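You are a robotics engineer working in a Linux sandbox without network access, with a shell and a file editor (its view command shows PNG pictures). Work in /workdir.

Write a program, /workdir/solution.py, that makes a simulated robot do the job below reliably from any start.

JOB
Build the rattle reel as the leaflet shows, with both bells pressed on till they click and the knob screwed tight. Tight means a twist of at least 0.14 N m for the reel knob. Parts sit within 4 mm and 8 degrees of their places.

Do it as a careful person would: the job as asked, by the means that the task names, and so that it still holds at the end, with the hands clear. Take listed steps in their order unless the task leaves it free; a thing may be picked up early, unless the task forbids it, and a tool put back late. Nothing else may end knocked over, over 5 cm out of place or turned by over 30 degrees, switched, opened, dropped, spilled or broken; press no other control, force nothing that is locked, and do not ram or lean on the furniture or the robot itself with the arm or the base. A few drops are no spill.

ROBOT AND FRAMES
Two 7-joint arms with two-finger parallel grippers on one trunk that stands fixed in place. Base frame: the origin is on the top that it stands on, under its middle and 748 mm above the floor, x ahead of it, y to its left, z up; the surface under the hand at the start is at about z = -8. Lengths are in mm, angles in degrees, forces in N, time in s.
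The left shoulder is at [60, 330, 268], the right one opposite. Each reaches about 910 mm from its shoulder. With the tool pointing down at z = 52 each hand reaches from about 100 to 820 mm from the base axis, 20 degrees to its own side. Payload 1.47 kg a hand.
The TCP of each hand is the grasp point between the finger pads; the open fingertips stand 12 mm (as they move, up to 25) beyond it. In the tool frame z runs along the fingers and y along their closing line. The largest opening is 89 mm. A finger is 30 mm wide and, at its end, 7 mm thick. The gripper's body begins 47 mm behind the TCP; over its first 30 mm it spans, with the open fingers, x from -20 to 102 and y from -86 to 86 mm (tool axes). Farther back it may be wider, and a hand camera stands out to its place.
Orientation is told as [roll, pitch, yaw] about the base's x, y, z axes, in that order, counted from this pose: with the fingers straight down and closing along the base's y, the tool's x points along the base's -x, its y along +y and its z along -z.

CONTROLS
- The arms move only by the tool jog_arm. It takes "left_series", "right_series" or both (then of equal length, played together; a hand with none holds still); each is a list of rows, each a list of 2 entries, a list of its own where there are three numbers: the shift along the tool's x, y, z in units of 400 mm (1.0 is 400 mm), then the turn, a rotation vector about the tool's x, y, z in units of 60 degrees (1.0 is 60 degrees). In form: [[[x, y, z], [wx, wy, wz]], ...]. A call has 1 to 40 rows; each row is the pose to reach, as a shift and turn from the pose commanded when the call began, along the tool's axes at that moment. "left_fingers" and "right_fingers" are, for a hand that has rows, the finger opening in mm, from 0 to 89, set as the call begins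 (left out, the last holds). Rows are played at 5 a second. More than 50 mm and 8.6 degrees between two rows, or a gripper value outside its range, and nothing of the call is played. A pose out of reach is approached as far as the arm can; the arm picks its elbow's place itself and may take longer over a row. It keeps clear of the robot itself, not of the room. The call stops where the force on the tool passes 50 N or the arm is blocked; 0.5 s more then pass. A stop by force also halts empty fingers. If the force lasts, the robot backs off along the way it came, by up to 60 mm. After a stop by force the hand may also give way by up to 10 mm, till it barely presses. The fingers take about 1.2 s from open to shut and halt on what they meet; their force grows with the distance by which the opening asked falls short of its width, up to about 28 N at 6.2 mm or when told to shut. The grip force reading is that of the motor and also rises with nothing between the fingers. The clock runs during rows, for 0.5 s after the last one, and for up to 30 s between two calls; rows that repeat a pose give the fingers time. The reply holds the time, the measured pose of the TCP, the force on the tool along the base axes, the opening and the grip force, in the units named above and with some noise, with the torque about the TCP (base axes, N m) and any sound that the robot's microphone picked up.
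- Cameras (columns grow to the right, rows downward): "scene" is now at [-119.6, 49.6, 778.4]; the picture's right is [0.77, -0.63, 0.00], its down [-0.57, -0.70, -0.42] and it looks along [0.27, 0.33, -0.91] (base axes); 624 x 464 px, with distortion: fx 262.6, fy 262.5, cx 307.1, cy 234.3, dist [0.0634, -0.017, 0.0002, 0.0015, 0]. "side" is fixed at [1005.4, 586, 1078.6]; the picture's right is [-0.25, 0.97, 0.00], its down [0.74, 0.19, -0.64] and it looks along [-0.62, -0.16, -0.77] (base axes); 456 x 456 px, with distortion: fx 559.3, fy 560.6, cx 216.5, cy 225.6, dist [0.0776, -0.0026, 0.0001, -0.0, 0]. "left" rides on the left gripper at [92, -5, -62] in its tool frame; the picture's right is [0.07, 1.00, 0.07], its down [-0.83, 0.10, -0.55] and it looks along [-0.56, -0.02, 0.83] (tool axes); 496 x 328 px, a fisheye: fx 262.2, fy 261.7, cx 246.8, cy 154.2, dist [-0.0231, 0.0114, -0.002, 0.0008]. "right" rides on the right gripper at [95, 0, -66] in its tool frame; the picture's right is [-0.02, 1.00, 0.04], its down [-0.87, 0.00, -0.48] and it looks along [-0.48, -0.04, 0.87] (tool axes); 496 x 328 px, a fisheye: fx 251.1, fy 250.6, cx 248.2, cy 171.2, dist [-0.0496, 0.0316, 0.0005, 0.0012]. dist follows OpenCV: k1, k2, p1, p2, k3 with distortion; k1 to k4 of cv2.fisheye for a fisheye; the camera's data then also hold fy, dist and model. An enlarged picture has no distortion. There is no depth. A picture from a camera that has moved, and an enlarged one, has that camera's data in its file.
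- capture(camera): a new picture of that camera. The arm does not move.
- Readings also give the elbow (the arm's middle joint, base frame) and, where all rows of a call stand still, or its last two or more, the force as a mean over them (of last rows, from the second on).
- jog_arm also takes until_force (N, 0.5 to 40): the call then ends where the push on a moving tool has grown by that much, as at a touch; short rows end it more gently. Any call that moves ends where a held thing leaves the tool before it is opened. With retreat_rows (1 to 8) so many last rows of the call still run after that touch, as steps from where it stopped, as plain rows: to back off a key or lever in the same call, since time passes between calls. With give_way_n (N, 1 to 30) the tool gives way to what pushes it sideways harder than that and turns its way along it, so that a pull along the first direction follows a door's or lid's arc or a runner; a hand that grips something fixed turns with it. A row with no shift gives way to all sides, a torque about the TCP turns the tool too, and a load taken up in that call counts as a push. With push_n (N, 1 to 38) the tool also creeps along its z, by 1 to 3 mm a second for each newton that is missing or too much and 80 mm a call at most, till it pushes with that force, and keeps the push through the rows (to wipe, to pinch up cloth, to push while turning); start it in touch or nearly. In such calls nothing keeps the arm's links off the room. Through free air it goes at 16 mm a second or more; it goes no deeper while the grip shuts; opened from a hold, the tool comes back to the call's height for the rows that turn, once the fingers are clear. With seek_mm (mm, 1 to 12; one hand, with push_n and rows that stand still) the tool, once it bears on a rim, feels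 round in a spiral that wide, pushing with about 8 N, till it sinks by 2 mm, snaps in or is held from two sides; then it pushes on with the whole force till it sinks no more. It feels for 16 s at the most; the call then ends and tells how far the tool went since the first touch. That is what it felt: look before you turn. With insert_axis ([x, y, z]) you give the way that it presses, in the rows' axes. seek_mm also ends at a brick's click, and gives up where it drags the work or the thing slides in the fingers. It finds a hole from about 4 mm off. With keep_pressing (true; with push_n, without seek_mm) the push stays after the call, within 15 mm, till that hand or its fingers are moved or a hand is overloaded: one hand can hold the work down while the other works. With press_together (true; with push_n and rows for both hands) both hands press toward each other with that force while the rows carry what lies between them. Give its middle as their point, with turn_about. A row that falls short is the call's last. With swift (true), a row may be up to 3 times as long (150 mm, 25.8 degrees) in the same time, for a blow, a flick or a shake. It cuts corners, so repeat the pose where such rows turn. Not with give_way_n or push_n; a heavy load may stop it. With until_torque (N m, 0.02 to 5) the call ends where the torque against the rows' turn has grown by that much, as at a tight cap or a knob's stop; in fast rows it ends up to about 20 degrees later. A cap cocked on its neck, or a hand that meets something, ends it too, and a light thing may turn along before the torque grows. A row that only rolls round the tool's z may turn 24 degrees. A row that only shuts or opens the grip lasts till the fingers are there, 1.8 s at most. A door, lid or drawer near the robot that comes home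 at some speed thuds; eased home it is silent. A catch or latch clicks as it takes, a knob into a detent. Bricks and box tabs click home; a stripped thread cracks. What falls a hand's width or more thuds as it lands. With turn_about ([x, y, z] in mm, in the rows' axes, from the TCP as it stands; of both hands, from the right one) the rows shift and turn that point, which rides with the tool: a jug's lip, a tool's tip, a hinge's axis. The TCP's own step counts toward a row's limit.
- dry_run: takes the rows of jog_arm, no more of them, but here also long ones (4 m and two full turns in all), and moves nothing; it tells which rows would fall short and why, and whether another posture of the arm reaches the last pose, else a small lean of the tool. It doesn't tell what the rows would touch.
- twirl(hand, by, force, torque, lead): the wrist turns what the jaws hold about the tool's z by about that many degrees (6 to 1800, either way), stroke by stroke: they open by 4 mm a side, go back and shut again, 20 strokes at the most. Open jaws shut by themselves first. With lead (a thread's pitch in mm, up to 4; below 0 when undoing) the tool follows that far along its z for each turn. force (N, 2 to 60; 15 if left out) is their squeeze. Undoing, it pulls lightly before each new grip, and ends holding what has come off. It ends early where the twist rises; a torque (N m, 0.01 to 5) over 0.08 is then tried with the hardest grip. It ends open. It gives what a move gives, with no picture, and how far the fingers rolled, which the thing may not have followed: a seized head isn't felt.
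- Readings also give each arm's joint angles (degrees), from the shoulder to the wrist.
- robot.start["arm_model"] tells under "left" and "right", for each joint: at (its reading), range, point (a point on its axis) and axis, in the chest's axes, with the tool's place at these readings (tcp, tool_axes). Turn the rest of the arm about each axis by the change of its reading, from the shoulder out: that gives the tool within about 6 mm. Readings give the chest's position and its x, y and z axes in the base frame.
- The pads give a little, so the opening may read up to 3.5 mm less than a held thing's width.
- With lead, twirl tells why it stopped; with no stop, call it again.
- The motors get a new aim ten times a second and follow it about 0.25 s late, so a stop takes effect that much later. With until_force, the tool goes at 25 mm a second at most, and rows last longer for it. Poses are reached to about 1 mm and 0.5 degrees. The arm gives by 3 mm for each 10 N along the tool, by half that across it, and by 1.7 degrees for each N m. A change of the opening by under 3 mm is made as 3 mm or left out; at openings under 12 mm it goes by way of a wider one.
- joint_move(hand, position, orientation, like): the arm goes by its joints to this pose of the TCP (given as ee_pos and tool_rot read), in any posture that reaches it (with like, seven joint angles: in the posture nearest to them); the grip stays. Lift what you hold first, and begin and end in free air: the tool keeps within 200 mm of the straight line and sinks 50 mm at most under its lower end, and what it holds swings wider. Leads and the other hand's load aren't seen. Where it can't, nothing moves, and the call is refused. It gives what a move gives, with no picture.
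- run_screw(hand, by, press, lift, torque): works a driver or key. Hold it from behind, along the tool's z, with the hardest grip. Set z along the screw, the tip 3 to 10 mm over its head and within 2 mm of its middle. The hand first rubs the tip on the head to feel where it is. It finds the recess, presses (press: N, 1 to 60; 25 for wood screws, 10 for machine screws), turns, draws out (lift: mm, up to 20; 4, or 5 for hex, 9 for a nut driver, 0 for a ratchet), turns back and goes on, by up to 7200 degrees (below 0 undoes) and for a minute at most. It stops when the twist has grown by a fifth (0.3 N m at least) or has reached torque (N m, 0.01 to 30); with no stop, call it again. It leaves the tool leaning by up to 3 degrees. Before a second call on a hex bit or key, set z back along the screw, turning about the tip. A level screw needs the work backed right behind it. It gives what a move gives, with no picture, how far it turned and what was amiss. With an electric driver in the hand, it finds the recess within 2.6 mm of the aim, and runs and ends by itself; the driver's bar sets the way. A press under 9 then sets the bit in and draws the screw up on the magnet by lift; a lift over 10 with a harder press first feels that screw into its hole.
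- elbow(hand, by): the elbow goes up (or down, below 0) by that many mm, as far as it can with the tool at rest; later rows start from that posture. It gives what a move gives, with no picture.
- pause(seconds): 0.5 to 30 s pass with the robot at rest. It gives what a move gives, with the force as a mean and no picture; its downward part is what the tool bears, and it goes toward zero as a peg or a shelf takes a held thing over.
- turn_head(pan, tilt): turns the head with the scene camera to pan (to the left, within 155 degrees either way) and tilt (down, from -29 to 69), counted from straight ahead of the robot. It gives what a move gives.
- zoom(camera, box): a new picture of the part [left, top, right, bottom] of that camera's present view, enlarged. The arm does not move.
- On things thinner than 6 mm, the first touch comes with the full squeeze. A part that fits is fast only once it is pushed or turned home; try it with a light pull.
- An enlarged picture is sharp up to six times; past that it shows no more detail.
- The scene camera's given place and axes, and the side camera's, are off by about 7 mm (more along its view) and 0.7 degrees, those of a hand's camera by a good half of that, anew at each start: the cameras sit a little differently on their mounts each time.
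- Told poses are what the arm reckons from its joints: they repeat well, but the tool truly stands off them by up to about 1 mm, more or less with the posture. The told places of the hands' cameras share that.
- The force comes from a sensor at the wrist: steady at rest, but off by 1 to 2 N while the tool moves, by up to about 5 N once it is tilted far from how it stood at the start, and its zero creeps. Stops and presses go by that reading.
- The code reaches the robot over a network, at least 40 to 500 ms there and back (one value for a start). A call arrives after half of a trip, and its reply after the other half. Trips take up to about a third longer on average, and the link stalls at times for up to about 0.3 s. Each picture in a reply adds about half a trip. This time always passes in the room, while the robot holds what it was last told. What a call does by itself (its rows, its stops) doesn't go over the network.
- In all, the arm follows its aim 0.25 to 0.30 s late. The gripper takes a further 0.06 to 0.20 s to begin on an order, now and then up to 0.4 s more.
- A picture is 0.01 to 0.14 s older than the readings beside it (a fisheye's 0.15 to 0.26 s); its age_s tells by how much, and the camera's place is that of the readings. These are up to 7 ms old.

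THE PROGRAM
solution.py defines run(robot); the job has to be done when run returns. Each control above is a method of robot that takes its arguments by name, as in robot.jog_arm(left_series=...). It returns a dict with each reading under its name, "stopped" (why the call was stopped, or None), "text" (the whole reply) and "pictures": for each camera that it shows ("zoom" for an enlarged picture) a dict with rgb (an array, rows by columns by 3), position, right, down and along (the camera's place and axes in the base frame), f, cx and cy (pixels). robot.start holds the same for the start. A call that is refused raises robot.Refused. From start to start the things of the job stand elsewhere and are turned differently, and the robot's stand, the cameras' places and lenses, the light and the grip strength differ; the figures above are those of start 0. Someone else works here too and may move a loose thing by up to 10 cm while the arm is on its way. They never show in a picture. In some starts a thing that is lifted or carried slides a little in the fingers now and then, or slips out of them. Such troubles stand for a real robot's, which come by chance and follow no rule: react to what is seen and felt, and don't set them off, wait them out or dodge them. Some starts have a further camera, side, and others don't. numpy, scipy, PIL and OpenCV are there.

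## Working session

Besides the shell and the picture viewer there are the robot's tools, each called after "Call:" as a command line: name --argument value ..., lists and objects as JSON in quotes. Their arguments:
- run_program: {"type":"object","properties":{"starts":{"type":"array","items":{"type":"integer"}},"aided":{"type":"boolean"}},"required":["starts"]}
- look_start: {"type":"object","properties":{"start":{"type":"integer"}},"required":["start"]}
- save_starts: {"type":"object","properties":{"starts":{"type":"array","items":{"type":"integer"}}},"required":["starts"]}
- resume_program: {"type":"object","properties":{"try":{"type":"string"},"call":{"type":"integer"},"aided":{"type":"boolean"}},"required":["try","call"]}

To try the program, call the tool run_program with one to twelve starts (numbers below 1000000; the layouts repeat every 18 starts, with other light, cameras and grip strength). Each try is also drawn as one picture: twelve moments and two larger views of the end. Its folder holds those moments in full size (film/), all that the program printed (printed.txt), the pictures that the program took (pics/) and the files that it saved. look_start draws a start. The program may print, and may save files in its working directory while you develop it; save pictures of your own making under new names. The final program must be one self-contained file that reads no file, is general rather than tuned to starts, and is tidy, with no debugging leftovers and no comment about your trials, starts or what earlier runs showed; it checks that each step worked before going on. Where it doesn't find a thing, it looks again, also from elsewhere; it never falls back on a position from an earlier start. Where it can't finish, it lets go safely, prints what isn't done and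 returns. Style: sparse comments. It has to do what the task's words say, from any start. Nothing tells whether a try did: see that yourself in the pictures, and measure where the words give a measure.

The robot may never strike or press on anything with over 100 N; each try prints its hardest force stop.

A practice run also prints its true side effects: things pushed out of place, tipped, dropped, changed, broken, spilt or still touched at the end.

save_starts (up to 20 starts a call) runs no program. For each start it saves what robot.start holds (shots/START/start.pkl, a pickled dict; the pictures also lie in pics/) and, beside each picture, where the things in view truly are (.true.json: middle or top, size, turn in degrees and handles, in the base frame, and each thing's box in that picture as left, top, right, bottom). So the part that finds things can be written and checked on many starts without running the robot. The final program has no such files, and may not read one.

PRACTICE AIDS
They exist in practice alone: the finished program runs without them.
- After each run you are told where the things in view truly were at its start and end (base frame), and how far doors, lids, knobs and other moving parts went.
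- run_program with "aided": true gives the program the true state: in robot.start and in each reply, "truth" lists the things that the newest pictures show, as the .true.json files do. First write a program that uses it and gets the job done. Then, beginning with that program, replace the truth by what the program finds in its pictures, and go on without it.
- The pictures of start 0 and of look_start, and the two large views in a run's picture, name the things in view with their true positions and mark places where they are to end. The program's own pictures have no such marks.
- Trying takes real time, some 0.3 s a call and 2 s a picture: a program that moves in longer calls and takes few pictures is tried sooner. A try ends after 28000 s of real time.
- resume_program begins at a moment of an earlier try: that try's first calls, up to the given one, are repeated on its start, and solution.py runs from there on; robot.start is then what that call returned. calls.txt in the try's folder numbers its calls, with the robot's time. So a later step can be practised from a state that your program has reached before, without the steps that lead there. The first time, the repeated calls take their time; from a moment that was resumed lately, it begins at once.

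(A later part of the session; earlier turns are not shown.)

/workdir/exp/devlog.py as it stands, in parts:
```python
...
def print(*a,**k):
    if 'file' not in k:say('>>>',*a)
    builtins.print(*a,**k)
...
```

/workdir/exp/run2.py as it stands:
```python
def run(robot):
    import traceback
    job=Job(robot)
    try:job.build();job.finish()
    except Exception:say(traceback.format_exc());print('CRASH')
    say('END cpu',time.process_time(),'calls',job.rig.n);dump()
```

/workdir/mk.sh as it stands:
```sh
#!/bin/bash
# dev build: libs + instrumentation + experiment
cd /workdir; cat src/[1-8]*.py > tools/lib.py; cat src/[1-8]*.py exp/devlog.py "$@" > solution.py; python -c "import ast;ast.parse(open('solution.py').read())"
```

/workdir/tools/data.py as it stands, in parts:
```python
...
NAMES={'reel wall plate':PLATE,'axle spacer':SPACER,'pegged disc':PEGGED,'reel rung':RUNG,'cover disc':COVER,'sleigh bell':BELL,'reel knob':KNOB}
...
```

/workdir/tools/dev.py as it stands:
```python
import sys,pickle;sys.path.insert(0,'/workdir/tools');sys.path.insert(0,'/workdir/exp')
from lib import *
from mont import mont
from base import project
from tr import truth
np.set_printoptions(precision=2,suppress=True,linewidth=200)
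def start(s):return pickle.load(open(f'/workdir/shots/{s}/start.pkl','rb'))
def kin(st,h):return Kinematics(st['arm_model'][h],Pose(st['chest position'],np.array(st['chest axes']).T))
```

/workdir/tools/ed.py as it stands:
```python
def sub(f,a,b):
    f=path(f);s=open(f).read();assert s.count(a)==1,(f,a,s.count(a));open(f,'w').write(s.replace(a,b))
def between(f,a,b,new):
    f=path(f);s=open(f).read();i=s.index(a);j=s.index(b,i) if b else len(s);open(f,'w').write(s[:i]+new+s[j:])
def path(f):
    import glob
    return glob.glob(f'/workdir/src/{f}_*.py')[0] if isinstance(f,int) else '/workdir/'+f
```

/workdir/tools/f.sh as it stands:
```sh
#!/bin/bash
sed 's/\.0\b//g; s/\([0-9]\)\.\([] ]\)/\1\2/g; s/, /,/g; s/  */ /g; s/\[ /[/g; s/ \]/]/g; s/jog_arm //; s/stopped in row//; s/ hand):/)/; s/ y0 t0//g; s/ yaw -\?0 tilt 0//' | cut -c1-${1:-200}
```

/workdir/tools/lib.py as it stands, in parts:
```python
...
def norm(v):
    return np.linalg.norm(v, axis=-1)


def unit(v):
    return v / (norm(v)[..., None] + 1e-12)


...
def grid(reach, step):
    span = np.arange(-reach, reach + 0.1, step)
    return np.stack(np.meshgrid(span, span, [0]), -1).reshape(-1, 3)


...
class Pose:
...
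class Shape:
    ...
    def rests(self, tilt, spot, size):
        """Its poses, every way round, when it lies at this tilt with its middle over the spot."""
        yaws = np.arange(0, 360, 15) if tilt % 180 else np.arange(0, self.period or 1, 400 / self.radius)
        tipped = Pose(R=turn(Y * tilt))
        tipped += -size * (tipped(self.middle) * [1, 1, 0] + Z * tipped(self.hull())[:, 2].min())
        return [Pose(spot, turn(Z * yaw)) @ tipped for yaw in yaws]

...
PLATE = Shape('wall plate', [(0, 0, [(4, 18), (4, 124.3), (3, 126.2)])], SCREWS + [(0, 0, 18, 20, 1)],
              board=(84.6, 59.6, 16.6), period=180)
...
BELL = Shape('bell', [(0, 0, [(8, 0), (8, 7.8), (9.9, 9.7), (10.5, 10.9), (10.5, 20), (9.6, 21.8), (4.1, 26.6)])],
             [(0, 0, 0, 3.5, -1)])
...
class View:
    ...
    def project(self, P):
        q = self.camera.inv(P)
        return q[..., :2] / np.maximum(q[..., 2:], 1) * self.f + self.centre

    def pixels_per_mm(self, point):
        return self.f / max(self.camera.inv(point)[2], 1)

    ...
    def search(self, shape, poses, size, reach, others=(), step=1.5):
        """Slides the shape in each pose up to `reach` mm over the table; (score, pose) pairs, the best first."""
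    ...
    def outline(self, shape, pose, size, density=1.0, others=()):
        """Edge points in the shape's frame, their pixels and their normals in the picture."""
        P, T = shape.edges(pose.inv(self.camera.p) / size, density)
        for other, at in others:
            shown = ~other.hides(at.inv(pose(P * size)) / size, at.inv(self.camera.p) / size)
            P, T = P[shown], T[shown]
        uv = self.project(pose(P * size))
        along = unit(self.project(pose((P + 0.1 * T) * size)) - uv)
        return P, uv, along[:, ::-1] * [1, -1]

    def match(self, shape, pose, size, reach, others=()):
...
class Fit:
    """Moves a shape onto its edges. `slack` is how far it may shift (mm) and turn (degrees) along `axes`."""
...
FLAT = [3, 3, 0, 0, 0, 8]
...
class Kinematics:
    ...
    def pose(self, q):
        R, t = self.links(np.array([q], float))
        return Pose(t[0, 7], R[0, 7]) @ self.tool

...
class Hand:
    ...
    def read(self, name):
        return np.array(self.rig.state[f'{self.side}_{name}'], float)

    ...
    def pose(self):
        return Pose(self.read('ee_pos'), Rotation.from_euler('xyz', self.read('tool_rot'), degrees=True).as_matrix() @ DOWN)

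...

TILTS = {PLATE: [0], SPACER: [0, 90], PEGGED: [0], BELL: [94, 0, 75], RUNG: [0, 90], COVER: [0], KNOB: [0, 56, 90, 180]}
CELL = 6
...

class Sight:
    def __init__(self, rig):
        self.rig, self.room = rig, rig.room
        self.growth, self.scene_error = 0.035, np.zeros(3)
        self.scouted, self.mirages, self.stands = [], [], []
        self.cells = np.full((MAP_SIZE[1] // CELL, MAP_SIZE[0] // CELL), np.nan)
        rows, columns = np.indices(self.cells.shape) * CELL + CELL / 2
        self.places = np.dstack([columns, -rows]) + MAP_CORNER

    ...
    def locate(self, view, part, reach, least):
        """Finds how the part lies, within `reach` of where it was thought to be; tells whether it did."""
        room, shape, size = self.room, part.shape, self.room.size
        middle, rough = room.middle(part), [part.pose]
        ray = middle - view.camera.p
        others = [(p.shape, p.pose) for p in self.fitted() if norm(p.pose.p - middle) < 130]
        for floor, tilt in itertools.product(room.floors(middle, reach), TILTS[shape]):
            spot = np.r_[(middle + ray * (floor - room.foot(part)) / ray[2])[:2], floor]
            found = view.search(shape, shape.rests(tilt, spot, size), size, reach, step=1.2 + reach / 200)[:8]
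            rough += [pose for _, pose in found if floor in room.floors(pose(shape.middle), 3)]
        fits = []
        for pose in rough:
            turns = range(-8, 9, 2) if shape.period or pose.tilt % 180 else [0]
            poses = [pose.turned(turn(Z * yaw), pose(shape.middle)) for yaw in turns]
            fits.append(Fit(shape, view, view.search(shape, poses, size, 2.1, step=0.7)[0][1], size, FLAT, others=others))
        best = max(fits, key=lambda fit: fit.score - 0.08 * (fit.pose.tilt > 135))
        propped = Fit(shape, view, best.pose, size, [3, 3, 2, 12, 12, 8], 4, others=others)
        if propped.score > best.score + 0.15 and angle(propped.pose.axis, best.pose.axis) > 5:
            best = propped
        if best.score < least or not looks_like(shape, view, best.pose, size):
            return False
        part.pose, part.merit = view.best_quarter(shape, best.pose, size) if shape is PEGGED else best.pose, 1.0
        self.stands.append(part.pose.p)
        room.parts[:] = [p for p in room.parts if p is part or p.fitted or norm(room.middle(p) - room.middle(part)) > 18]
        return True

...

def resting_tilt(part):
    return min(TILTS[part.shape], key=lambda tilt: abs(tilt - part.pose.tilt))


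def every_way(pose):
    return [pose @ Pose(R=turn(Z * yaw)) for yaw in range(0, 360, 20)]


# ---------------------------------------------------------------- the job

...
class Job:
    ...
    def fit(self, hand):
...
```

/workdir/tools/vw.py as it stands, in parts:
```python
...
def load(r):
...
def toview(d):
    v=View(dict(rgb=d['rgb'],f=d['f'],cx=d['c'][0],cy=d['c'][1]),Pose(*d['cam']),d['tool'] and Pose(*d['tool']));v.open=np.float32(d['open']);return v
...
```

```bash
cd /workdir && cat tools/vw.py | head -40; python tools/vw.py 2 500 014_start17:43 014_start20:27; grep "inspect v 43" runs/014_start17/out.txt; grep "inspect v 27" runs/014_start20/out.txt
```

```text
import sys;sys.path.insert(0,'/workdir/tools')
from dev import *
import glob
def load(r):
    f=open(glob.glob(f'/workdir/runs/{r}/views.pkl')[-1],'rb');V=[]
    while 1:
        try:d=pickle.load(f)
        except Exception:break
        V+=d if isinstance(d,list) else[d]
    for d in V:
        if d['rgb'].ndim<3:d['rgb']=cv2.imdecode(d['rgb'],1);d['open']=cv2.imdecode(d['open'],0)>0
    return V
def toview(d):
    v=View(dict(rgb=d['rgb'],f=d['f'],cx=d['c'][0],cy=d['c'][1]),Pose(*d['cam']),d['tool'] and Pose(*d['tool']));v.open=np.float32(d['open']);return v
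def draw(d,tag=''):
    im=np.uint8(d['rgb']*(.6+.4*d['open'][...,None]))[:,:,::-1].copy();best={}
    for m in d['marks']:
        if m[0] not in best or m[3]>best[m[0]][3]:best[m[0]]=m
    for m in best.values():
        for uv,w in zip(m[1],m[2]):cv2.circle(im,np.int32(uv.round()),1,(255,255,0) if w>.4 else(255,0,255),-1)
    cv2.putText(im,tag+' '+' '.join(f'{m[0][:4]} {m[3]:.2f}' for m in best.values()),(3,18),0,.6,(255,255,255),2);return im
if __name__=='__main__':
    # vw.py cols width run:idx,idx run:idx ...
    ims=[]
    for a in sys.argv[3:]:
        r,ii=a.split(':');V=load(r)
        ims+=[draw(V[i],f"{r.split('start')[-1]}:{i}") for i in eval('['+ii+']')]
    mont(ims,'/tmp/a.png',int(sys.argv[1]),int(sys.argv[2]))
[322] inspect v 43 bell [581.1  70.9  10.3] yaw -123.2 tilt 94.0 moved [0.1 1.8] 0.60 0.54 0.32 0.40  ERR[-0.1  0.4  1.5] y-179 t94
[166] inspect v 27 bell [ 466.5 -298.5    7.9] yaw -39.3 tilt 94.0 moved [ 0.  -2.5] 0.44 0.42 0.26 0.23  ERR[ 3.4 -2.3  1. ] y180 t94
```

View /tmp/a.png

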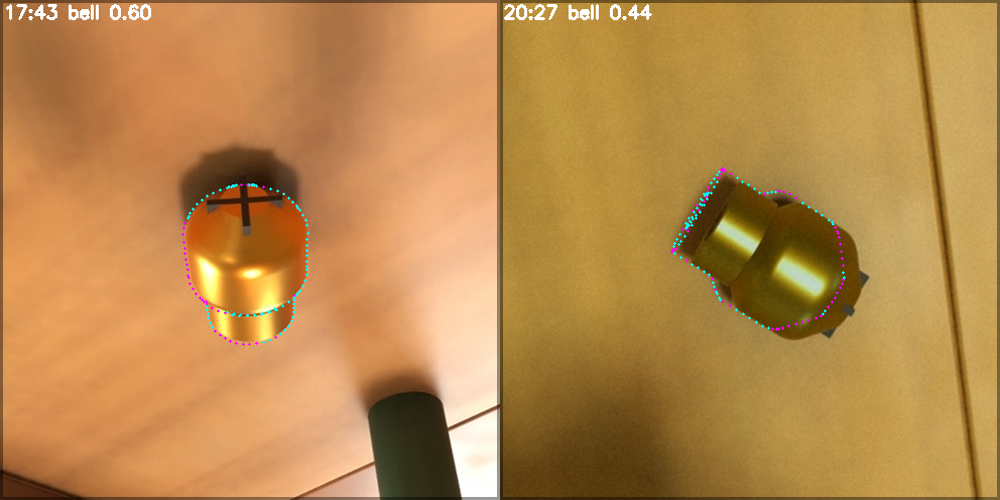

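```bash
cd /workdir && cat > /tmp/t1.py <<'E'
import sys;sys.path.insert(0,'/workdir/tools')
from vw import *
from data import *
import re
for r,i in(('014_start17',43),('014_start20',27)):
    V=load(r);txt=open(f'/workdir/runs/{r}/out.txt').read()
    size,table=map(float,re.search(r'size (\S+) table (\S+)',txt).groups())
    d=V[i];v=toview(d);m=max(d['marks'],key=lambda m:m[3]);c=Pose(m[4],m[5])(BELL.middle*size)
    t=min((t for t in d['truth'] if NAMES.get(t['name']) is BELL),key=lambda t:norm(c-t['centre']))
    print(t['centre'],t['yaw'],table,v.pixels_per_mm(c))
    for step in(1.3,0.8):
        f=v.search(BELL,BELL.rests(94,np.r_[c[:2],table],size),size,22,step=step)
        for s,p in f[:12]:
            ft=Fit(BELL,v,p,size,FLAT)
            print(step,'%.2f'%s,round(p.yaw),(p(BELL.middle*size)-t['centre']).round(1),'fit %.2f'%ft.score,round(ft.pose.yaw),(ft.pose(BELL.middle*size)-t['centre']).round(1))
E
python /tmp/t1.py
```

```text
[588.0, 81.0, 8.0] 56.0 -0.85 6.025600742110288
1.3 0.51 -120 [0.  0.5 1.5] fit 0.58 -123 [-0.1  0.4  1.5]
1.3 0.43 -135 [5.2 7.  1.5] fit 0.29 -132 [4.5 6.9 1.5]
1.3 0.37 -105 [5.2 8.3 1.5] fit 0.34 -112 [4.  7.2 1.5]
1.3 0.35 -75 [7.8 8.3 1.5] fit 0.21 -75 [7.7 7.4 1.5]
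1.3 0.33 60 [2.6 4.4 1.5] fit 0.35 59 [2.6 4.5 1.5]
1.3 0.33 -30 [2.6 9.6 1.5] fit 0.16 -32 [ 3.  10.3  1.5]
1.3 0.33 45 [2.6 4.4 1.5] fit 0.36 49 [3.3 4.1 1.5]
1.3 0.32 -150 [0.  1.8 1.5] fit 0.33 -154 [-0.7  0.7  1.5]
1.3 0.31 -90 [6.5 7.  1.5] fit 0.18 -86 [5.9 6.5 1.5]
1.3 0.28 75 [2.6 4.4 1.5] fit 0.37 67 [2.5 4.6 1.5]
1.3 0.28 -165 [3.9 8.3 1.5] fit 0.18 -166 [2.2 8.1 1.5]
1.3 0.27 -60 [7.8 8.3 1.5] fit 0.18 -63 [8.1 7.6 1.5]
0.8 0.56 -120 [0.3 0.8 1.5] fit 0.59 -123 [-0.1  0.4  1.5]
0.8 0.45 -135 [-0.5  0.8  1.5] fit 0.52 -127 [-0.1  0.3  1.5]
0.8 0.40 -105 [ 1.1 -0.   1.5] fit 0.41 -105 [1.  0.2 1.5]
0.8 0.37 45 [2.7 4.  1.5] fit 0.36 49 [3.3 4.1 1.5]
0.8 0.36 60 [2.7 4.  1.5] fit 0.35 59 [2.6 4.5 1.5]
0.8 0.36 -150 [-0.5  0.8  1.5] fit 0.33 -152 [-0.7  0.5  1.5]
0.8 0.35 -75 [7.5 7.2 1.5] fit 0.20 -74 [7.5 7.1 1.5]
0.8 0.33 -30 [ 2.7 10.4  1.5] fit 0.16 -32 [ 3.  10.3  1.5]
0.8 0.33 -90 [ 1.1 -0.   1.5] fit 0.32 -89 [ 1.2 -0.3  1.5]
0.8 0.32 -165 [-0.5  1.6  1.5] fit 0.30 -165 [-1.2  1.8  1.5]
0.8 0.27 135 [9.9 9.6 1.5] fit 0.32 145 [10.2 10.   1.5]
0.8 0.27 -60 [ 2.7 -0.   1.5] fit 0.29 -64 [ 2.4 -0.3  1.5]
[453.0, -288.0, 6.0] 141.0 -3.78 5.991804466077562
1.3 0.60 -45 [ 3.5 -2.2  1. ] fit 0.45 -39 [ 3.3 -2.2  1. ]
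1.3 0.51 -30 [ 3.5 -3.5  1. ] fit 0.34 -36 [ 3.3 -2.9  1. ]
1.3 0.49 135 [ 3.5 -2.2  1. ] fit 0.26 137 [ 3.2 -2.4  1. ]
1.3 0.42 150 [ 3.5 -2.2  1. ] fit 0.26 150 [ 3.5 -1.9  1. ]
1.3 0.41 165 [ 0.9 -2.2  1. ] fit 0.23 167 [ 0.8 -1.2  1. ]
1.3 0.41 180 [-13.4 -17.8   1. ] fit 0.23 -178 [-13.4 -18.1   1. ]
1.3 0.39 120 [ 4.8 -3.5  1. ] fit 0.24 121 [ 4.2 -3.4  1. ]
1.3 0.34 -60 [6.1 0.4 1. ] fit 0.20 -61 [6.  0.1 1. ]
1.3 0.33 -165 [-13.4 -17.8   1. ] fit 0.23 -170 [-12.8 -18.4   1. ]
1.3 0.33 15 [ 3.5 -0.9  1. ] fit 0.22 13 [ 3.6 -0.7  1. ]
1.3 0.32 -15 [ 2.2 -0.9  1. ] fit 0.22 -10 [ 1.8 -0.6  1. ]
1.3 0.32 -75 [ 2.2 -3.5  1. ] fit 0.18 -75 [ 2.1 -3.2  1. ]
0.8 0.57 -45 [ 3.8 -1.9  1. ] fit 0.44 -39 [ 3.3 -2.3  1. ]
0.8 0.47 -30 [ 3.  -3.5  1. ] fit 0.39 -37 [ 3.4 -2.6  1. ]
0.8 0.46 135 [ 3.  -2.7  1. ] fit 0.27 135 [ 3.  -2.5  1. ]
0.8 0.41 180 [-13.  -17.9   1. ] fit 0.23 -178 [-12.8 -18.3   1. ]
0.8 0.39 150 [ 3.8 -1.9  1. ] fit 0.26 150 [ 3.5 -1.9  1. ]
0.8 0.38 165 [ 0.6 -1.9  1. ] fit 0.24 165 [ 0.7 -0.7  1. ]
0.8 0.35 120 [ 4.6 -3.5  1. ] fit 0.24 123 [ 4.  -3.6  1. ]
0.8 0.34 -165 [-13.  -18.7   1. ] fit 0.24 -169 [-12.8 -18.5   1. ]
0.8 0.31 -60 [ 2.2 -2.7  1. ] fit 0.23 -58 [ 2.3 -3.2  1. ]
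0.8 0.31 -15 [ 2.2 -0.3  1. ] fit 0.22 -10 [ 1.8 -0.6  1. ]
0.8 0.30 -75 [ 2.2 -2.7  1. ] fit 0.20 -77 [ 2.6 -2.4  1. ]
0.8 0.29 15 [ 3.8 -1.1  1. ] fit 0.22 12 [ 3.6 -0.7  1. ]
```

```bash
cd /workdir && cp -r src /tmp/src_before_thin && python - <<'E'
import sys;sys.path.insert(0,'tools')
from ed import *
sub(30,"""        along = unit(self.project(pose((P + 0.1 * T) * size)) - uv)
        return P, uv, along[:, ::-1] * [1, -1]""","""        along = unit(self.project(pose((P + 0.1 * T) * size)) - uv)
        _, apart = np.unique((uv * density / self.pixels_per_mm(pose.p)).round() @ [1, 1e4], return_index=True)
        return P[apart], uv[apart], along[apart, ::-1] * [1, -1]""")
sub(70,"step=1.2 + reach / 200)[:8]","step=0.8 + reach / 120)[:5]")
E
./mk.sh exp/run2.py; timeout 500 python tools/loc.py 014_start17 014_start20 014_start11 014_start23 015_start29; python /tmp/t1.py | grep -A3 "^\["
```

```text
014_start20 8s sp86/24 pe81/0 be77/65 be50/50!v27,True,e2.6,y0,t75/94 be78/35 be61/37 be68/34 be58/33 ru84/21 ru79/26 ru78/24 ru83/23 co82/0 co69/0 kn61/40
014_start17 9s sp81/24 pe69/0 pe73/0 be73/58 be74/57 be72/55 be71/39 be72/32 be75/41 ru83/21 ru83/22 ru78/22 ru83/20 co72/0 kn56/36
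014_start23 12s sp79/23 pe60/0 be76/63 be77/58 be65/47 be59/59!v34,True,e2.2,y0,t75/94 be68/36 be79/39 be73/61 be74/57 be66/38 be74/41 be69/36 ru77/20 ru75/22 ru74/23 ru74/24 co69/0 co73/0 co70/0 kn54/31
014_start11 13s sp78/24 pe71/0 be76/56 be78/60 be79/59 be63/36 be70/45 be72/56 be62/44 be63/38 be63/38 be62/37 be64/37 be60/37 be63/38 be65/37 be64/36 be64/37 be63/37 be63/35 be63/35
015_start29 12s sp82/25 pe70/0 pe74/0 be74/50 be72/55 be82/60 be70/36 be78/51!v51,True,e1.8,y0,t94/94 be74/42 ru84/24 ru86/18 ru82/25 ru83/20 ru76/26 ru87/19 ru84/30 ru86/22 co74/0 kn67/34 kn65/34 kn64/36
[588.0, 81.0, 8.0] 56.0 -0.85 6.025600742110288
1.3 0.54 -120 [0.  0.5 1.5] fit 0.53 -122 [-0.   0.4  1.5]
1.3 0.47 -135 [5.2 7.  1.5] fit 0.30 -132 [4.4 6.9 1.5]
1.3 0.36 -105 [3.9 7.  1.5] fit 0.37 -112 [3.9 7.  1.5]
--
[453.0, -288.0, 6.0] 141.0 -3.78 5.991804466077562
1.3 0.60 -45 [ 3.5 -2.2  1. ] fit 0.44 -39 [ 3.3 -2.2  1. ]
1.3 0.51 -30 [0.9 0.4 1. ] fit 0.67 -39 [ 0.6 -0.1  1. ]
1.3 0.50 135 [ 3.5 -2.2  1. ] fit 0.23 135 [ 3.1 -2.6  1. ]
```

```bash
cd /workdir && cat tools/det.py; time timeout 570 python tools/det.py '(0,)' 2>&1 | cut -c1-220
```

```text
import sys;sys.path.insert(0,'/workdir/tools')
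from data import *
import time
def run(s,groups=(0,),draw=False):
    T=true_room(s);G=views_of(s);out=[]
    leaf=find_leaflets(G[0][0],-5)
    for g in groups:
        if g>=len(G):continue
        rig=Rig(FakeRobot(start(s)));sg=Sight(rig);rig.room.leaflets=leaf
        if g:rig.room.size=T.size;rig.room.table=T.table;sg.growth=0
        keep=[];_o=Overhead.__init__
        def oi(self,*a):_o(self,*a);self.open0=self.open.copy();keep.append(self)
        Overhead.__init__=oi;t=time.time();sg.scan(G[g]);t=time.time()-t;Overhead.__init__=_o
        A=keep[0];A.open=A.open0;res=[];left=list(T.parts)
        for p in rig.room.parts:
            m=rig.room.middle(p);q=min(T.parts,key=lambda q:norm((T.middle(q)-m)[:2]));d=norm((T.middle(q)-m)[:2])
            ok=d<32 and q.shape is p.shape and abs(q.pose.tilt-p.pose.tilt)<30
            if ok and q in left:left.remove(q)
            res.append((p,ok,q.shape.name if d<32 else '',m))
        miss=[q for q in left if A.shows(q.pose(q.shape.hull(12)))==1]
        out.append((g,A,res,miss,t,sg,T))
    return out
if __name__=='__main__':
    groups=eval(sys.argv[1]);ims=[];crops=[]
    for s in eval(sys.argv[2]) if len(sys.argv)>2 else SS:
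        for g,A,res,miss,t,sg,T in run(s,groups):
            print(s,g,'%.0fs'%t,'ok',' '.join(f'{p.shape.name[:2]}{p.merit*100:.0f}' for p,ok,n,m in res if ok),'| FALSE',' '.join(f'{p.shape.name[:2]}{"_" if p.pose.tilt>45 else ""}{p.merit*100:.0f}{"="+n[:2] if n else ""}' for p,ok,n,m in res if not ok),'| MISS',' '.join(q.shape.name[:2] for q in miss),flush=True)
            im=np.uint8(A.rgb*(.5+.5*A.open[...,None]))[:,:,::-1].copy()
            for p,ok,n,m in res:
                uv=np.int32(A.project(m));cv2.circle(im,uv,26,(0,255,0) if ok else(0,0,255),2);cv2.putText(im,p.shape.name[:2],uv+[24,0],0,.8,(255,255,255),2)
            for q in miss:cv2.circle(im,np.int32(A.project(T.middle(q))),30,(255,0,0),3)
            cl=cv2.resize(np.uint8(sg.cells>.25),MAP_SIZE,interpolation=0)>0;im[cl]=im[cl]//2+np.uint8([127,0,127])
            ims.append(np.rot90(im).copy())
    pickle.dump(ims,open('/tmp/det.pkl','wb'));mont(ims[:4],'/tmp/a.png',2,900)
0 0 13s ok ru70 ru81 ru77 kn78 ru81 be73 be81 | FALSE  | MISS 
1 0 12s ok wa71 pe77 co79 ru74 ru75 sp78 kn79 ru77 ru73 be81 be88 | FALSE  | MISS 
3 0 12s ok wa83 pe80 co75 ru75 ru82 ru77 ru72 kn77 be68 sp71 be75 | FALSE  | MISS 
4 0 17s ok wa75 pe75 co78 ru72 ru76 ru77 kn74 ru73 sp69 be66 | FALSE  | MISS be
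5 0 13s ok wa83 co87 pe79 sp87 ru78 ru84 ru75 ru82 kn75 be74 be74 | FALSE  | MISS 
6 0 15s ok wa81 pe66 co77 ru73 ru74 sp76 ru71 kn78 ru80 be76 be80 | FALSE  | MISS 
7 0 12s ok wa86 co83 pe81 sp83 kn81 ru75 ru78 ru79 ru81 be78 be76 | FALSE  | MISS 
8 0 14s ok wa81 co82 pe65 sp82 ru72 ru71 ru72 kn82 ru76 be83 be78 | FALSE be53 | MISS 
9 0 12s ok wa83 ru76 ru75 sp81 kn79 ru76 ru78 be71 be69 | FALSE  | MISS 
11 0 12s ok wa76 co74 ru77 ru81 ru77 be74 | FALSE  | MISS 
12 0 13s ok wa74 pe81 co77 sp83 ru70 ru72 kn75 ru74 ru75 be69 be63 | FALSE  | MISS 
13 0 14s ok wa78 co83 pe83 ru82 ru76 kn81 ru81 sp75 ru82 be81 | FALSE be74=be | MISS be
15 0 16s ok wa74 co79 pe79 sp80 ru72 ru73 ru78 kn81 ru82 be81 be90 | FALSE be54 | MISS 
16 0 16s ok wa82 pe79 co80 sp84 ru73 ru73 ru71 ru74 kn81 be82 be83 | FALSE  | MISS 
17 0 17s ok wa79 co79 pe77 sp82 kn79 ru69 ru70 ru68 ru72 be76 be80 | FALSE  | MISS 
real	3m37.730s
user	3m36.051s
sys	0m0.903s
```

```bash
cd /workdir && python - <<'E'
import sys;sys.path.insert(0,'tools')
from ed import *
sub(70,"""        best = max(fits, key=lambda fit: fit.score - 0.08 * (fit.pose.tilt > 135))
""","""        for fit, shift in itertools.product(sorted(fits, key=likelihood)[-2:], grid(2.5, 2.5)):
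            fits.append(Fit(shape, view, fit.pose + shift, size, FLAT, others=others))
        best = max(fits, key=likelihood)
""")
sub(80,"""def resting_tilt(part):
    return min(TILTS[part.shape], key=lambda tilt: abs(tilt - part.pose.tilt))


""","")
sub(70,"""class Sight:""","""def resting_tilt(part):
    return min(TILTS[part.shape], key=lambda tilt: abs(tilt - part.pose.tilt))


def likelihood(fit):
    return fit.score - 0.03 * TILTS[fit.shape].index(resting_tilt(fit))


class Sight:""")
sub(70,"""TILTS = {PLATE""","""# How each part can rest, the likeliest way first.
TILTS = {PLATE""")
E
./mk.sh exp/run2.py; timeout 500 python tools/loc.py 014_start17 014_start20 014_start11 014_start23 015_start29
```

```text
014_start20 12s sp86/24 pe81/0 be77/65 be67/61 be78/35 be59/37 be68/34 be58/34 ru85/21 ru79/26 ru78/24 ru83/23 co82/0 co69/0 kn61/40
014_start17 13s sp81/24 pe69/0 pe73/0 be73/58 be74/57 be73/55 be72/39 be72/32 be75/41 ru83/21 ru83/22 ru78/22 ru83/20 co73/0 kn57/36
014_start11 17s sp78/24 pe71/0 be76/56 be78/60 be79/59 be64/36 be70/45 be71/56 be62/44 be63/38 be63/38 be62/37 be64/37 be60/37 be63/38 be65/37 be64/36 be65/37 be63/37 be62/35 be63/35
014_start23 17s sp79/23 pe60/0 be76/63 be76/58 be65/47 be73/59 be68/36 be80/39 be74/61 be74/57 be66/38 be74/41 be69/36 ru77/20 ru76/22 ru74/23 ru74/24 co69/0 co73/0 co70/0 kn54/31
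015_start29 17s sp81/25 pe70/0 pe75/0 be73/50 be74/55 be82/60 be70/36 be78/51!v51,True,e1.9,y0,t94/94 be74/42 ru84/24 ru86/18 ru82/25 ru83/20 ru76/26 ru87/19 ru85/30 ru86/22 co74/0 kn67/34 kn66/34 kn64/36
```

Call:
run_program --starts '[36,40,41,38]' --aided true

```text
start 36: the program ran to its end; ended at 966 s after 540 calls; force stops 0; side effects: none; picture: runs/016_start36/film.png
truly, at the start (base frame, mm): reel wall plate middle [259.0, 419.0, 54.0], turned -178.0 degrees; axle spacer middle [378.0, 450.0, -1.0], turned 127.0 degrees; pegged disc middle [363.0, 660.0, 7.0], turned -179.0 degrees; reel rung middle [453.0, 270.0, 22.0], turned 128.0 degrees; reel rung middle [247.0, 205.0, 22.0], turned -108.0 degrees; reel rung middle [151.0, 99.0, 22.0], turned 101.0 degrees; reel rung middle [385.0, 173.0, 22.0], turned 15.0 degrees; cover disc middle [89.0, 562.0, 5.0], turned -13.0 degrees; sleigh bell middle [424.0, 106.0, 2.0], turned 6.0 degrees; sleigh bell middle [38.0, 103.0, 2.0], turned 34.0 degrees; reel knob middle [404.0, 266.0, 2.0], turned 28.0 degrees; decoy back middle [410.0, -79.0, 16.0], turned -95.0 degrees; reel leaflet middle [585.0, 377.0, 128.0], turned -85.0 degrees; decoy wing middle [329.0, -107.0, 4.0], turned -91.0 degrees; decoy wing middle [225.0, -50.0, 4.0], turned -136.0 degrees; decoy tail middle [438.0, -281.0, 5.0], turned -136.0 degrees
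truly, at the end (base frame, mm): reel wall plate middle [297.0, 443.0, 54.0], turned -173.0 degrees; axle spacer middle [297.0, 444.0, 17.0], turned 104.0 degrees; pegged disc middle [298.0, 443.0, 38.0], turned -173.0 degrees; reel rung middle [293.0, 482.0, 62.0], turned 150.0 degrees; reel rung middle [259.0, 439.0, 62.0], turned -69.0 degrees; reel rung middle [302.0, 405.0, 62.0], turned 152.0 degrees; reel rung middle [336.0, 448.0, 62.0], turned -173.0 degrees; cover disc middle [297.0, 443.0, 94.0], turned -83.0 degrees; sleigh bell middle [277.0, 418.0, 46.0], turned -68.0 degrees; sleigh bell middle [318.0, 469.0, 46.0], turned -48.0 degrees; reel knob middle [297.0, 443.0, 118.0], turned -61.0 degrees
Setback: the plate is not where it was
The reel is built: both bells clicked and the knob is tight.

start 40: the program ran to its end; ended at 935 s after 539 calls; force stops 0; side effects: none; picture: runs/016_start40/film.png
truly, at the start (base frame, mm): reel wall plate middle [246.0, -28.0, 61.0], turned -89.0 degrees; axle spacer middle [4.0, 83.0, 6.0], turned -22.0 degrees; pegged disc middle [152.0, 196.0, 14.0], turned -89.0 degrees; reel rung middle [337.0, -77.0, 29.0], turned 70.0 degrees; reel rung middle [331.0, -122.0, 29.0], turned -54.0 degrees; reel rung middle [346.0, -204.0, 29.0], turned 151.0 degrees; reel rung middle [231.0, -218.0, 29.0], turned 143.0 degrees; cover disc middle [333.0, 330.0, 12.0], turned 67.0 degrees; sleigh bell middle [194.0, -308.0, 9.0], turned -89.0 degrees; sleigh bell middle [141.0, -197.0, 9.0], turned 109.0 degrees; reel knob middle [71.0, -72.0, 9.0], turned 163.0 degrees; reel leaflet middle [528.0, -23.0, 137.0], turned -86.0 degrees; decoy back middle [371.0, -522.0, 21.0], turned -84.0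 degrees; decoy wing middle [277.0, -443.0, 11.0], turned -80.0 degrees; decoy wing middle [178.0, -426.0, 11.0], turned -90.0 degrees; decoy leaflet middle [570.0, -701.0, 137.0], turned -86.0 degrees
truly, at the end (base frame, mm): reel wall plate middle [247.0, -27.0, 61.0], turned -87.0 degrees; axle spacer middle [247.0, -27.0, 23.0], turned -123.0 degrees; pegged disc middle [247.0, -27.0, 45.0], turned -88.0 degrees; reel rung middle [245.0, 13.0, 70.0], turned 147.0 degrees; reel rung middle [287.0, -25.0, 70.0], turned -67.0 degrees; reel rung middle [249.0, -66.0, 70.0], turned 169.0 degrees; reel rung middle [208.0, -29.0, 70.0], turned 72.0 degrees; cover disc middle [247.0, -27.0, 103.0], turned 2.0 degrees; sleigh bell middle [272.0, -49.0, 54.0], turned 55.0 degrees; sleigh bell middle [223.0, -5.0, 54.0], turned 49.0 degrees; reel knob middle [247.0, -27.0, 127.0], turned -47.0 degrees
The reel is built: both bells clicked and the knob is tight.

start 41: the program ran to its end; ended at 1172 s after 536 calls; force stops 0; side effects: none; picture: runs/016_start41/film.png
truly, at the start (base frame, mm): reel wall plate middle [258.0, 57.0, 61.0], turned -93.0 degrees; axle spacer middle [448.0, -202.0, 5.0], turned -95.0 degrees; pegged disc middle [301.0, 373.0, 13.0], turned -60.0 degrees; reel rung middle [423.0, -34.0, 28.0], turned -79.0 degrees; reel rung middle [63.0, -176.0, 28.0], turned 126.0 degrees; reel rung middle [251.0, -94.0, 28.0], turned 0.0 degrees; reel rung middle [353.0, 68.0, 28.0], turned 129.0 degrees; cover disc middle [36.0, 146.0, 11.0], turned 127.0 degrees; sleigh bell middle [311.0, 225.0, 8.0], turned -107.0 degrees; sleigh bell middle [393.0, -97.0, 8.0], turned 116.0 degrees; reel knob middle [154.0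, 42.0, 8.0], turned 3.0 degrees; reel leaflet middle [574.0, 96.0, 128.0], turned -91.0 degrees
truly, at the end (base frame, mm): reel wall plate middle [259.0, 60.0, 61.0], turned -93.0 degrees; axle spacer middle [260.0, 59.0, 23.0], turned -67.0 degrees; pegged disc middle [259.0, 59.0, 45.0], turned -92.0 degrees; reel rung middle [258.0, 19.0, 70.0], turned -170.0 degrees; reel rung middle [220.0, 61.0, 70.0], turned -179.0 degrees; reel rung middle [299.0, 58.0, 70.0], turned -33.0 degrees; reel rung middle [261.0, 99.0, 70.0], turned 174.0 degrees; cover disc middle [259.0, 60.0, 102.0], turned 177.0 degrees; sleigh bell middle [237.0, 84.0, 53.0], turned 1.0 degrees; sleigh bell middle [282.0, 35.0, 53.0], turned -168.0 degrees; reel knob middle [259.0, 60.0, 127.0], turned 152.0 degrees
The reel is built: both bells clicked and the knob is tight.

start 38: the program ran to its end; ended at 896 s after 519 calls; force stops 0; side effects: none; picture: runs/016_start38/film.png
truly, at the start (base frame, mm): reel wall plate middle [276.0, -40.0, 58.0], turned -94.0 degrees; axle spacer middle [183.0, 120.0, 3.0], turned -139.0 degrees; pegged disc middle [407.0, 141.0, 11.0], turned -38.0 degrees; reel rung middle [310.0, -320.0, 26.0], turned 119.0 degrees; reel rung middle [139.0, -50.0, 26.0], turned 1.0 degrees; reel rung middle [474.0, -63.0, 26.0], turned 3.0 degrees; reel rung middle [419.0, -91.0, 26.0], turned 100.0 degrees; cover disc middle [227.0, 214.0, 9.0], turned -74.0 degrees; sleigh bell middle [453.0, -288.0, 6.0], turned 141.0 degrees; sleigh bell middle [293.0, -174.0, 6.0], turned -44.0 degrees; reel knob middle [432.0, 35.0, 6.0], turned -133.0 degrees; reel leaflet middle [624.0, -135.0, 119.0], turned -87.0 degrees; decoy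 back middle [461.0, -547.0, 19.0], turned -132.0 degrees; decoy wing middle [325.0, -520.0, 7.0], turned -127.0 degrees; decoy wing middle [239.0, -502.0, 7.0], turned -116.0 degrees
truly, at the end (base frame, mm): reel wall plate middle [278.0, -41.0, 58.0], turned -93.0 degrees; axle spacer middle [278.0, -42.0, 20.0], turned 158.0 degrees; pegged disc middle [279.0, -42.0, 42.0], turned -94.0 degrees; reel rung middle [240.0, -39.0, 67.0], turned 115.0 degrees; reel rung middle [318.0, -45.0, 67.0], turned 42.0 degrees; reel rung middle [282.0, -3.0, 67.0], turned -16.0 degrees; reel rung middle [276.0, -81.0, 67.0], turned 170.0 degrees; cover disc middle [278.0, -42.0, 99.0], turned -4.0 degrees; sleigh bell middle [257.0, -17.0, 50.0], turned -76.0 degrees; sleigh bell middle [300.0, -67.0, 50.0], turned -33.0 degrees; reel knob middle [278.0, -41.0, 123.0], turned -75.0 degrees
Setback: the cover disc is not in the fingers
Setback: the cover disc is not where it seemed to be
The reel is built: both bells clicked and the knob is tight.
```

```bash
cd /workdir; grep "MB\|END" runs/016_*/out.txt; grep -v "inspect\|reel v\|scan v\|POSTURE\| roll " runs/016_start36/out.txt | sed 's/ prior.* \(CHANGED \)\?now/ \1/' | tools/f.sh 150 | head -150
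```

```text
runs/016_start36/out.txt:[966] END cpu 117.658585594 calls 540
runs/016_start36/out.txt:[966] MB 335
runs/016_start38/out.txt:[896] END cpu 96.922093356 calls 518
runs/016_start38/out.txt:[896] MB 335
runs/016_start40/out.txt:[935] END cpu 106.949989902 calls 539
runs/016_start40/out.txt:[935] MB 335
runs/016_start41/out.txt:[1171] END cpu 135.134541309 calls 536
runs/016_start41/out.txt:[1171] MB 334
[54] calib left [0.51 -1.83 -1.68] [-0.13 0.14 0.15] size 0.9718 table -8.01 [258.8 419.2 -8] yaw 2.3 tilt 0 scene err [1.67 1.07 -3.01] ERR[-0.2 0.2 
[57] PICK spacer fit left cost 4.7 lean 38 [36 10 -39 134 -24 67 146] call 27
[78] load v 17 spac shift [-0.5 -0 -0.1] turn [0 0.2 0.1] 0.80 24.9 ERR[-0.1 0.7 0.2]
[82] load v 18 spac shift [-0.4 0.1 -0.2] turn [0 0.3 0] 0.84 24.9 ERR[-0.5 0.2 0.7]
[99] slide True [0.11 0.37 -0.42] F [-0.8 0.9 1.7] call 49 [2 -10 3 169 -47 49 152]
[106] seated v 20 spacer 0.75 dz -0.5 ERR[-0.4 -0.6 -0.5]
[110] PICK pegged disc fit left cost 3.3 lean 38 [-36 8 5 133 -53 52 127] call 57
[132] load v 25 pegg shift [0.4 0.2 -1.2] turn [-0.3 -0.1 -0.4] 0.70 24.3 ERR[0.1 0.1 0.6] y-0 t0
[136] load v 26 pegg shift [1.4 -0 0.1] turn [2.6 -0.3 -5.1] 0.68 23.6 ERR[-0.6 -0.3 0.6] y-0 t1
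[157] slide True [-0.97 0.48 -0.43] F [0.3 0.4 -0.7] call 82 [-31 -16 39 165 -28 53 144]
[164] seated v 28 pegged disc 0.69 dz 0.8 ERR[0 -0.7 0] y-1 t0
[258] calib right [-3.27 -1.41 -4.61] [0.3 0.56 0.23] size 0.9718 table -8.01 [294.7 441.1 -8] yaw 2.3 tilt 0 scene err [1.67 1.07 -3.01] ERR[-0.3 1.1
[258] PICK bell lay right cost 13.3 lean -42 [79 29 -3 104 28 82 29] call 123
[277] load v 41 bell shift [0.8 0.5 0.2] turn [0 8.1 0.5] 0.65 19.6 ERR[0.1 0.5 -1] y-130 t94
[285] load v 42 bell shift [-2.9 0.1 4.1] turn [-0.1 -6.8 -0.1] 0.73 19.6 ERR[0.3 -0.1 -0.1] y0 t1
[293] #138 {'until_force': 4}  9 (right) touch [267.1,106.2,21.6] F [-1.3,-1.2,-1.6] T [0.16,0.13,-0.13]
[296] PICK bell fit left cost 5.2 lean 0 [16 -27 37 162 24 43 137] call 140
[323] load v 44 bell shift [0.1 0.2 -0.7] turn [0 -1.2 0] 0.69 19.9 ERR[-0.7 -0.5 0.1]
[328] load v 45 bell shift [0.2 0.1 -0.1] turn [0.1 -0.9 0] 0.66 19.9 ERR[-1.1 0.4 0.3]
[343] slide True [0.11 0.47 0.98] F [0.1 0 0.1] call 166 [-27 -16 -1 164 -0 32 20]
[348] seated v 47 bell 0.57 dz 0.6 ERR[-0.2 -0.7 -1]
[362] #178 {'until_force': 4}  9 (left) touch [317.8,465.9,83] F [0,0.3,1] T [-0.05,0.01,0.02]
[370] #185 {} heard: snap [317.6,465.9,80.9] F [-2,-1.2,24.7] T [-0.08,0.09,-0.01]
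[372] press True [317.2 465.8 81.6] F [0.3 0.7 4.4] T [-0.01 0.04 0] call 186
[376] seated v 49 bell 0.54 dz -0.1 ERR[0.2 -0 0.2]
[379] PICK bell lay left cost 18.5 lean -30 [24 24 -1 107 15 76 22] call 191
[398] load v 51 bell shift [-0.8 0.2 0.4] turn [0 0.7 0.1] 0.72 19.2 ERR[-0.3 0.2 -0.5] y-176 t94
[406] load v 52 bell shift [-1.1 -0.1 2.9] turn [0 -1.8 0.2] 0.68 18.4 ERR[-0.5 -0.1 -0.8] y0 t2
[414] #210 {'until_force': 4}  11 (left) touch [269.9,106.2,20.5] F [-0.6,0.1,0.7] T [0.01,-0.03,0]
[417] PICK bell fit left cost 4.8 lean 0 [50 -23 0 162 0 40 -10] call 212
[433] load v 54 bell shift [0.2 0.2 -0.4] turn [0 -1.8 0] 0.66 20.3 ERR[-0.5 -0.6 0.1]
[438] load v 55 bell shift [-0.7 0 -0.3] turn [0.4 -0.6 0] 0.65 20.3 ERR[-0.1 0.3 0.1]
[453] slide True [-0.32 0.63 1.23] F [0.1 0.1 0.3] call 234 [7 -38 -39 174 -35 42 -131]
[458] seated v 57 bell 0.62 dz 0.5 ERR[0.8 0.2 -1]
[475] #249 {'until_force': 4}  9 (left) touch [274,417.8,83.3] F [-0.1,-0.2,1.4] T [-0.02,0.02,0.02]
[483] #256 {} heard: snap [274.1,417.8,80.8] F [-3.8,-3.1,28.9] T [-0.08,0.15,0.04]
[485] press True [274.8 417.1 81.8] F [-1.3 -1.2 4.2] T [-0.05 0.04 0.02] call 257
[489] seated v 59 bell 0.60 dz -0.1 ERR[-0.2 0.8 -0.3]
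[492] PICK rung fit left cost 2.4 lean 0 [9 -4 0 141 0 43 -51] call 262
[510] load v 61 rung shift [-0.4 0.2 0.3] turn [-0.3 0.5 0] 0.75 18.4 ERR[-0.4 -0.2 0.6]
[514] load v 62 rung shift [-0.8 0.2 3.7] turn [0.2 0.2 -0] 0.79 18.4 ERR[-0.9 0.3 -0.3]
[530] slide True [0.57 0.44 -0.54] F [0.2 -0.2 1.2] call 286 [-31 -24 -2 166 -1 38 -74]
[536] seated v 64 rung 0.83 dz -1.2 ERR[-0.8 0.2 0.9]
[538] PICK rung fit left cost 2.5 lean 0 [26 -11 0 149 0 43 -4] call 291
[555] load v 66 rung shift [-0.5 -0.1 0.3] turn [0.1 0.6 0] 0.72 18.4 ERR[-0.8 -0 0.6]
[560] load v 67 rung shift [-0.9 0.1 0.5] turn [-0 0.6 0] 0.80 18.4 ERR[-0.3 0.7 -0.3]
[577] slide True [0.52 -0.12 -0.46] F [0.4 -0.3 0.7] call 315 [-24 -18 2 162 0 36 115]
[582] seated v 69 rung 0.81 dz -0.1 ERR[-0.3 -0.7 0.3]
[587] PICK rung fit left cost 3.9 lean 0 [39 -43 33 168 28 54 137] call 323
[605] load v 74 rung shift [-0.3 -0.2 0.2] turn [0.3 0.6 -0] 0.76 18.4 ERR[-0.7 -0.1 0.6]
[610] load v 75 rung shift [-0.7 -0.4 -1] turn [-0.1 0.4 0] 0.80 18.4 ERR[-1 -0.2 -0.4]
[624] #346 {'until_force': 6}  8 (left) touch [296.8,402.6,90.3] F [0.2,-1.5,0.9] T [-0.05,0.02,0.02]
[642] #347 {'push_n': 8,'seek_mm': 3} the left tool went since the first touch: [-1,-2,-0.7] [297.4,400.5,82.6] F [1.9,0.6,6.9] T [0.09,-0.09,-0.03]
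[642] slide True [0.47 -2.4 -1.31] F [1.9 0.6 6.9] call 347 [-19 -32 3 172 3 38 118]
[648] seated v 77 rung 0.81 dz -0.2 ERR[-0.1 -0.9 0.2]
[650] PICK rung fit left cost 6.4 lean 0 [6 -50 32 171 28 58 117] call 352
[662] load v 79 rung shift [-0.6 0.2 -0] turn [-0.2 0.5 0] 0.76 18.4 ERR[-0.5 0.1 0.6]
[666] load v 80 rung shift [-0.6 0.1 0.1] turn [-0.1 0.6 0] 0.76 18.4 ERR[-0.7 0.3 0.3]
[683] slide True [0.3 -0.06 -0.54] F [0.4 0.1 2] call 373 [-31 -38 2 175 3 43 105]
[688] seated v 82 rung 0.80 dz 0.3 ERR[-0.3 0.5 0.8]
[691] PICK cover disc fit left cost 4 lean 0 [-56 -44 -33 171 -29 52 16] call 378
[706] load v 84 cove shift [1.4 -0.3 -1.7] turn [-0.2 0.7 -0.1] 0.70 25.3 ERR[-0.2 -0.2 0.4]
[710] load v 85 cove shift [1.3 -0.2 -1.7] turn [-0.1 0.8 0.1] 0.66 25.3 ERR[-0.2 -0 -0] y-0 t0
[728] slide True [-0.35 -0.02 -0.55] F [0.1 -0.1 -0.5] call 401 [-31 -34 6 167 5 47 -29]
[734] seated v 87 cover disc 0.71 dz 1.4 ERR[0.4 -0.4 0.7] y-0 t0
[750] true_up True [295.5 441.8 119] F [0.3 -0.1 -0.2] T [0.02 0.04 0.02] call 415
[755] seated v 89 cover disc 0.72 dz 2.1 ERR[0.3 -0.2 0.7] y-0 t0
[760] PICK knob fit left cost 1.2 lean 0 [10 -10 0 152 0 38 -50] call 421
[773] load v 92 knob shift [-0.7 0.2 0.5] turn [-0 -0.7 -0] 0.59 31.2 ERR[-0.6 -0.7 0.5]
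[779] load v 93 knob shift [-0.9 0.4 0.5] turn [0 -0.6 0] 0.59 31.2 ERR[-0.5 0.4 0.3]
[790] #441 {'until_force': 4}  8 (left) touch [295.6,441.9,145.8] F [0.3,-0.3,0.2] T [0.03,0.06,0.02]
[802] stroke True [295.9 441.8 144.5] F [-0.5 1.4 3.6] T [-0.05 0.1 0.05] call 447
[804] start_thread True [295.1 441.1 144.6] F [-0.4 0 -2.3] T [-0.04 0.03 0.02] call 449
[811] seated v 95 knob 0.69 dz -1.7 ERR[-0.2 0.6 2.1]
[846] stroke True [295.6 441.6 138.9] F [-1.1 1.5 7.6] T [-0.06 0.15 0.04] call 472
[867] stroke True [296.3 442.6 139.6] F [-0.1 1.3 7.4] T [-0.02 0.15 0.04] call 483
[888] stroke True [296.2 442.7 138.5] F [-0.2 -2.9 8.4] T [-0.04 0.12 0.05] call 494
[908] stroke True [296.6 443.1 139.5] F [-2.5 -0.6 8.7] T [-0.1 0.11 0.04] call 505
[929] stroke True [296.9 442.9 139.3] F [-1.8 -0.5 9] T [-0.04 0.13 0.04] call 516
[943] #524 {'until_torque': 0.12}  9 (left) the torque grew by the amount asked [297,442.9,139.7] F [-0.5,-0.4,0.4] T [-0.01,-0.01,-0.09]
[943] stroke False [297 442.9 139.7] F [-0.5 -0.4 0.4] T [-0.01 -0.01 -0.09] call 524
[948] tighten True [297.1 443 139.7] F [-0.8 -2.5 7.8] T [-0.08 0.11 0.27] call 529
[951] screw True [297.2 443 139.7] F [-0.1 0 -0.2] T [0.01 -0.03 0.02] call 531
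[956] lose v 97 ['kn0.59','kn0.59','wa0.75 re0.54','wa0.75 re0.47 kn0.69','wa0.70 re0.54','wa0.32'] ERR[-1.1 -1.7 0.3] y-4 t0
[956] >>> Setback: the plate is not where it was
[961] seated v 99 knob 0.81 dz 0 ERR[0.2 0.7 0.1]
[966] >>> The reel is built: both bells clicked and the knob is tight.
[966] END cpu 117.658585594 calls 540
[966] MB 335
```

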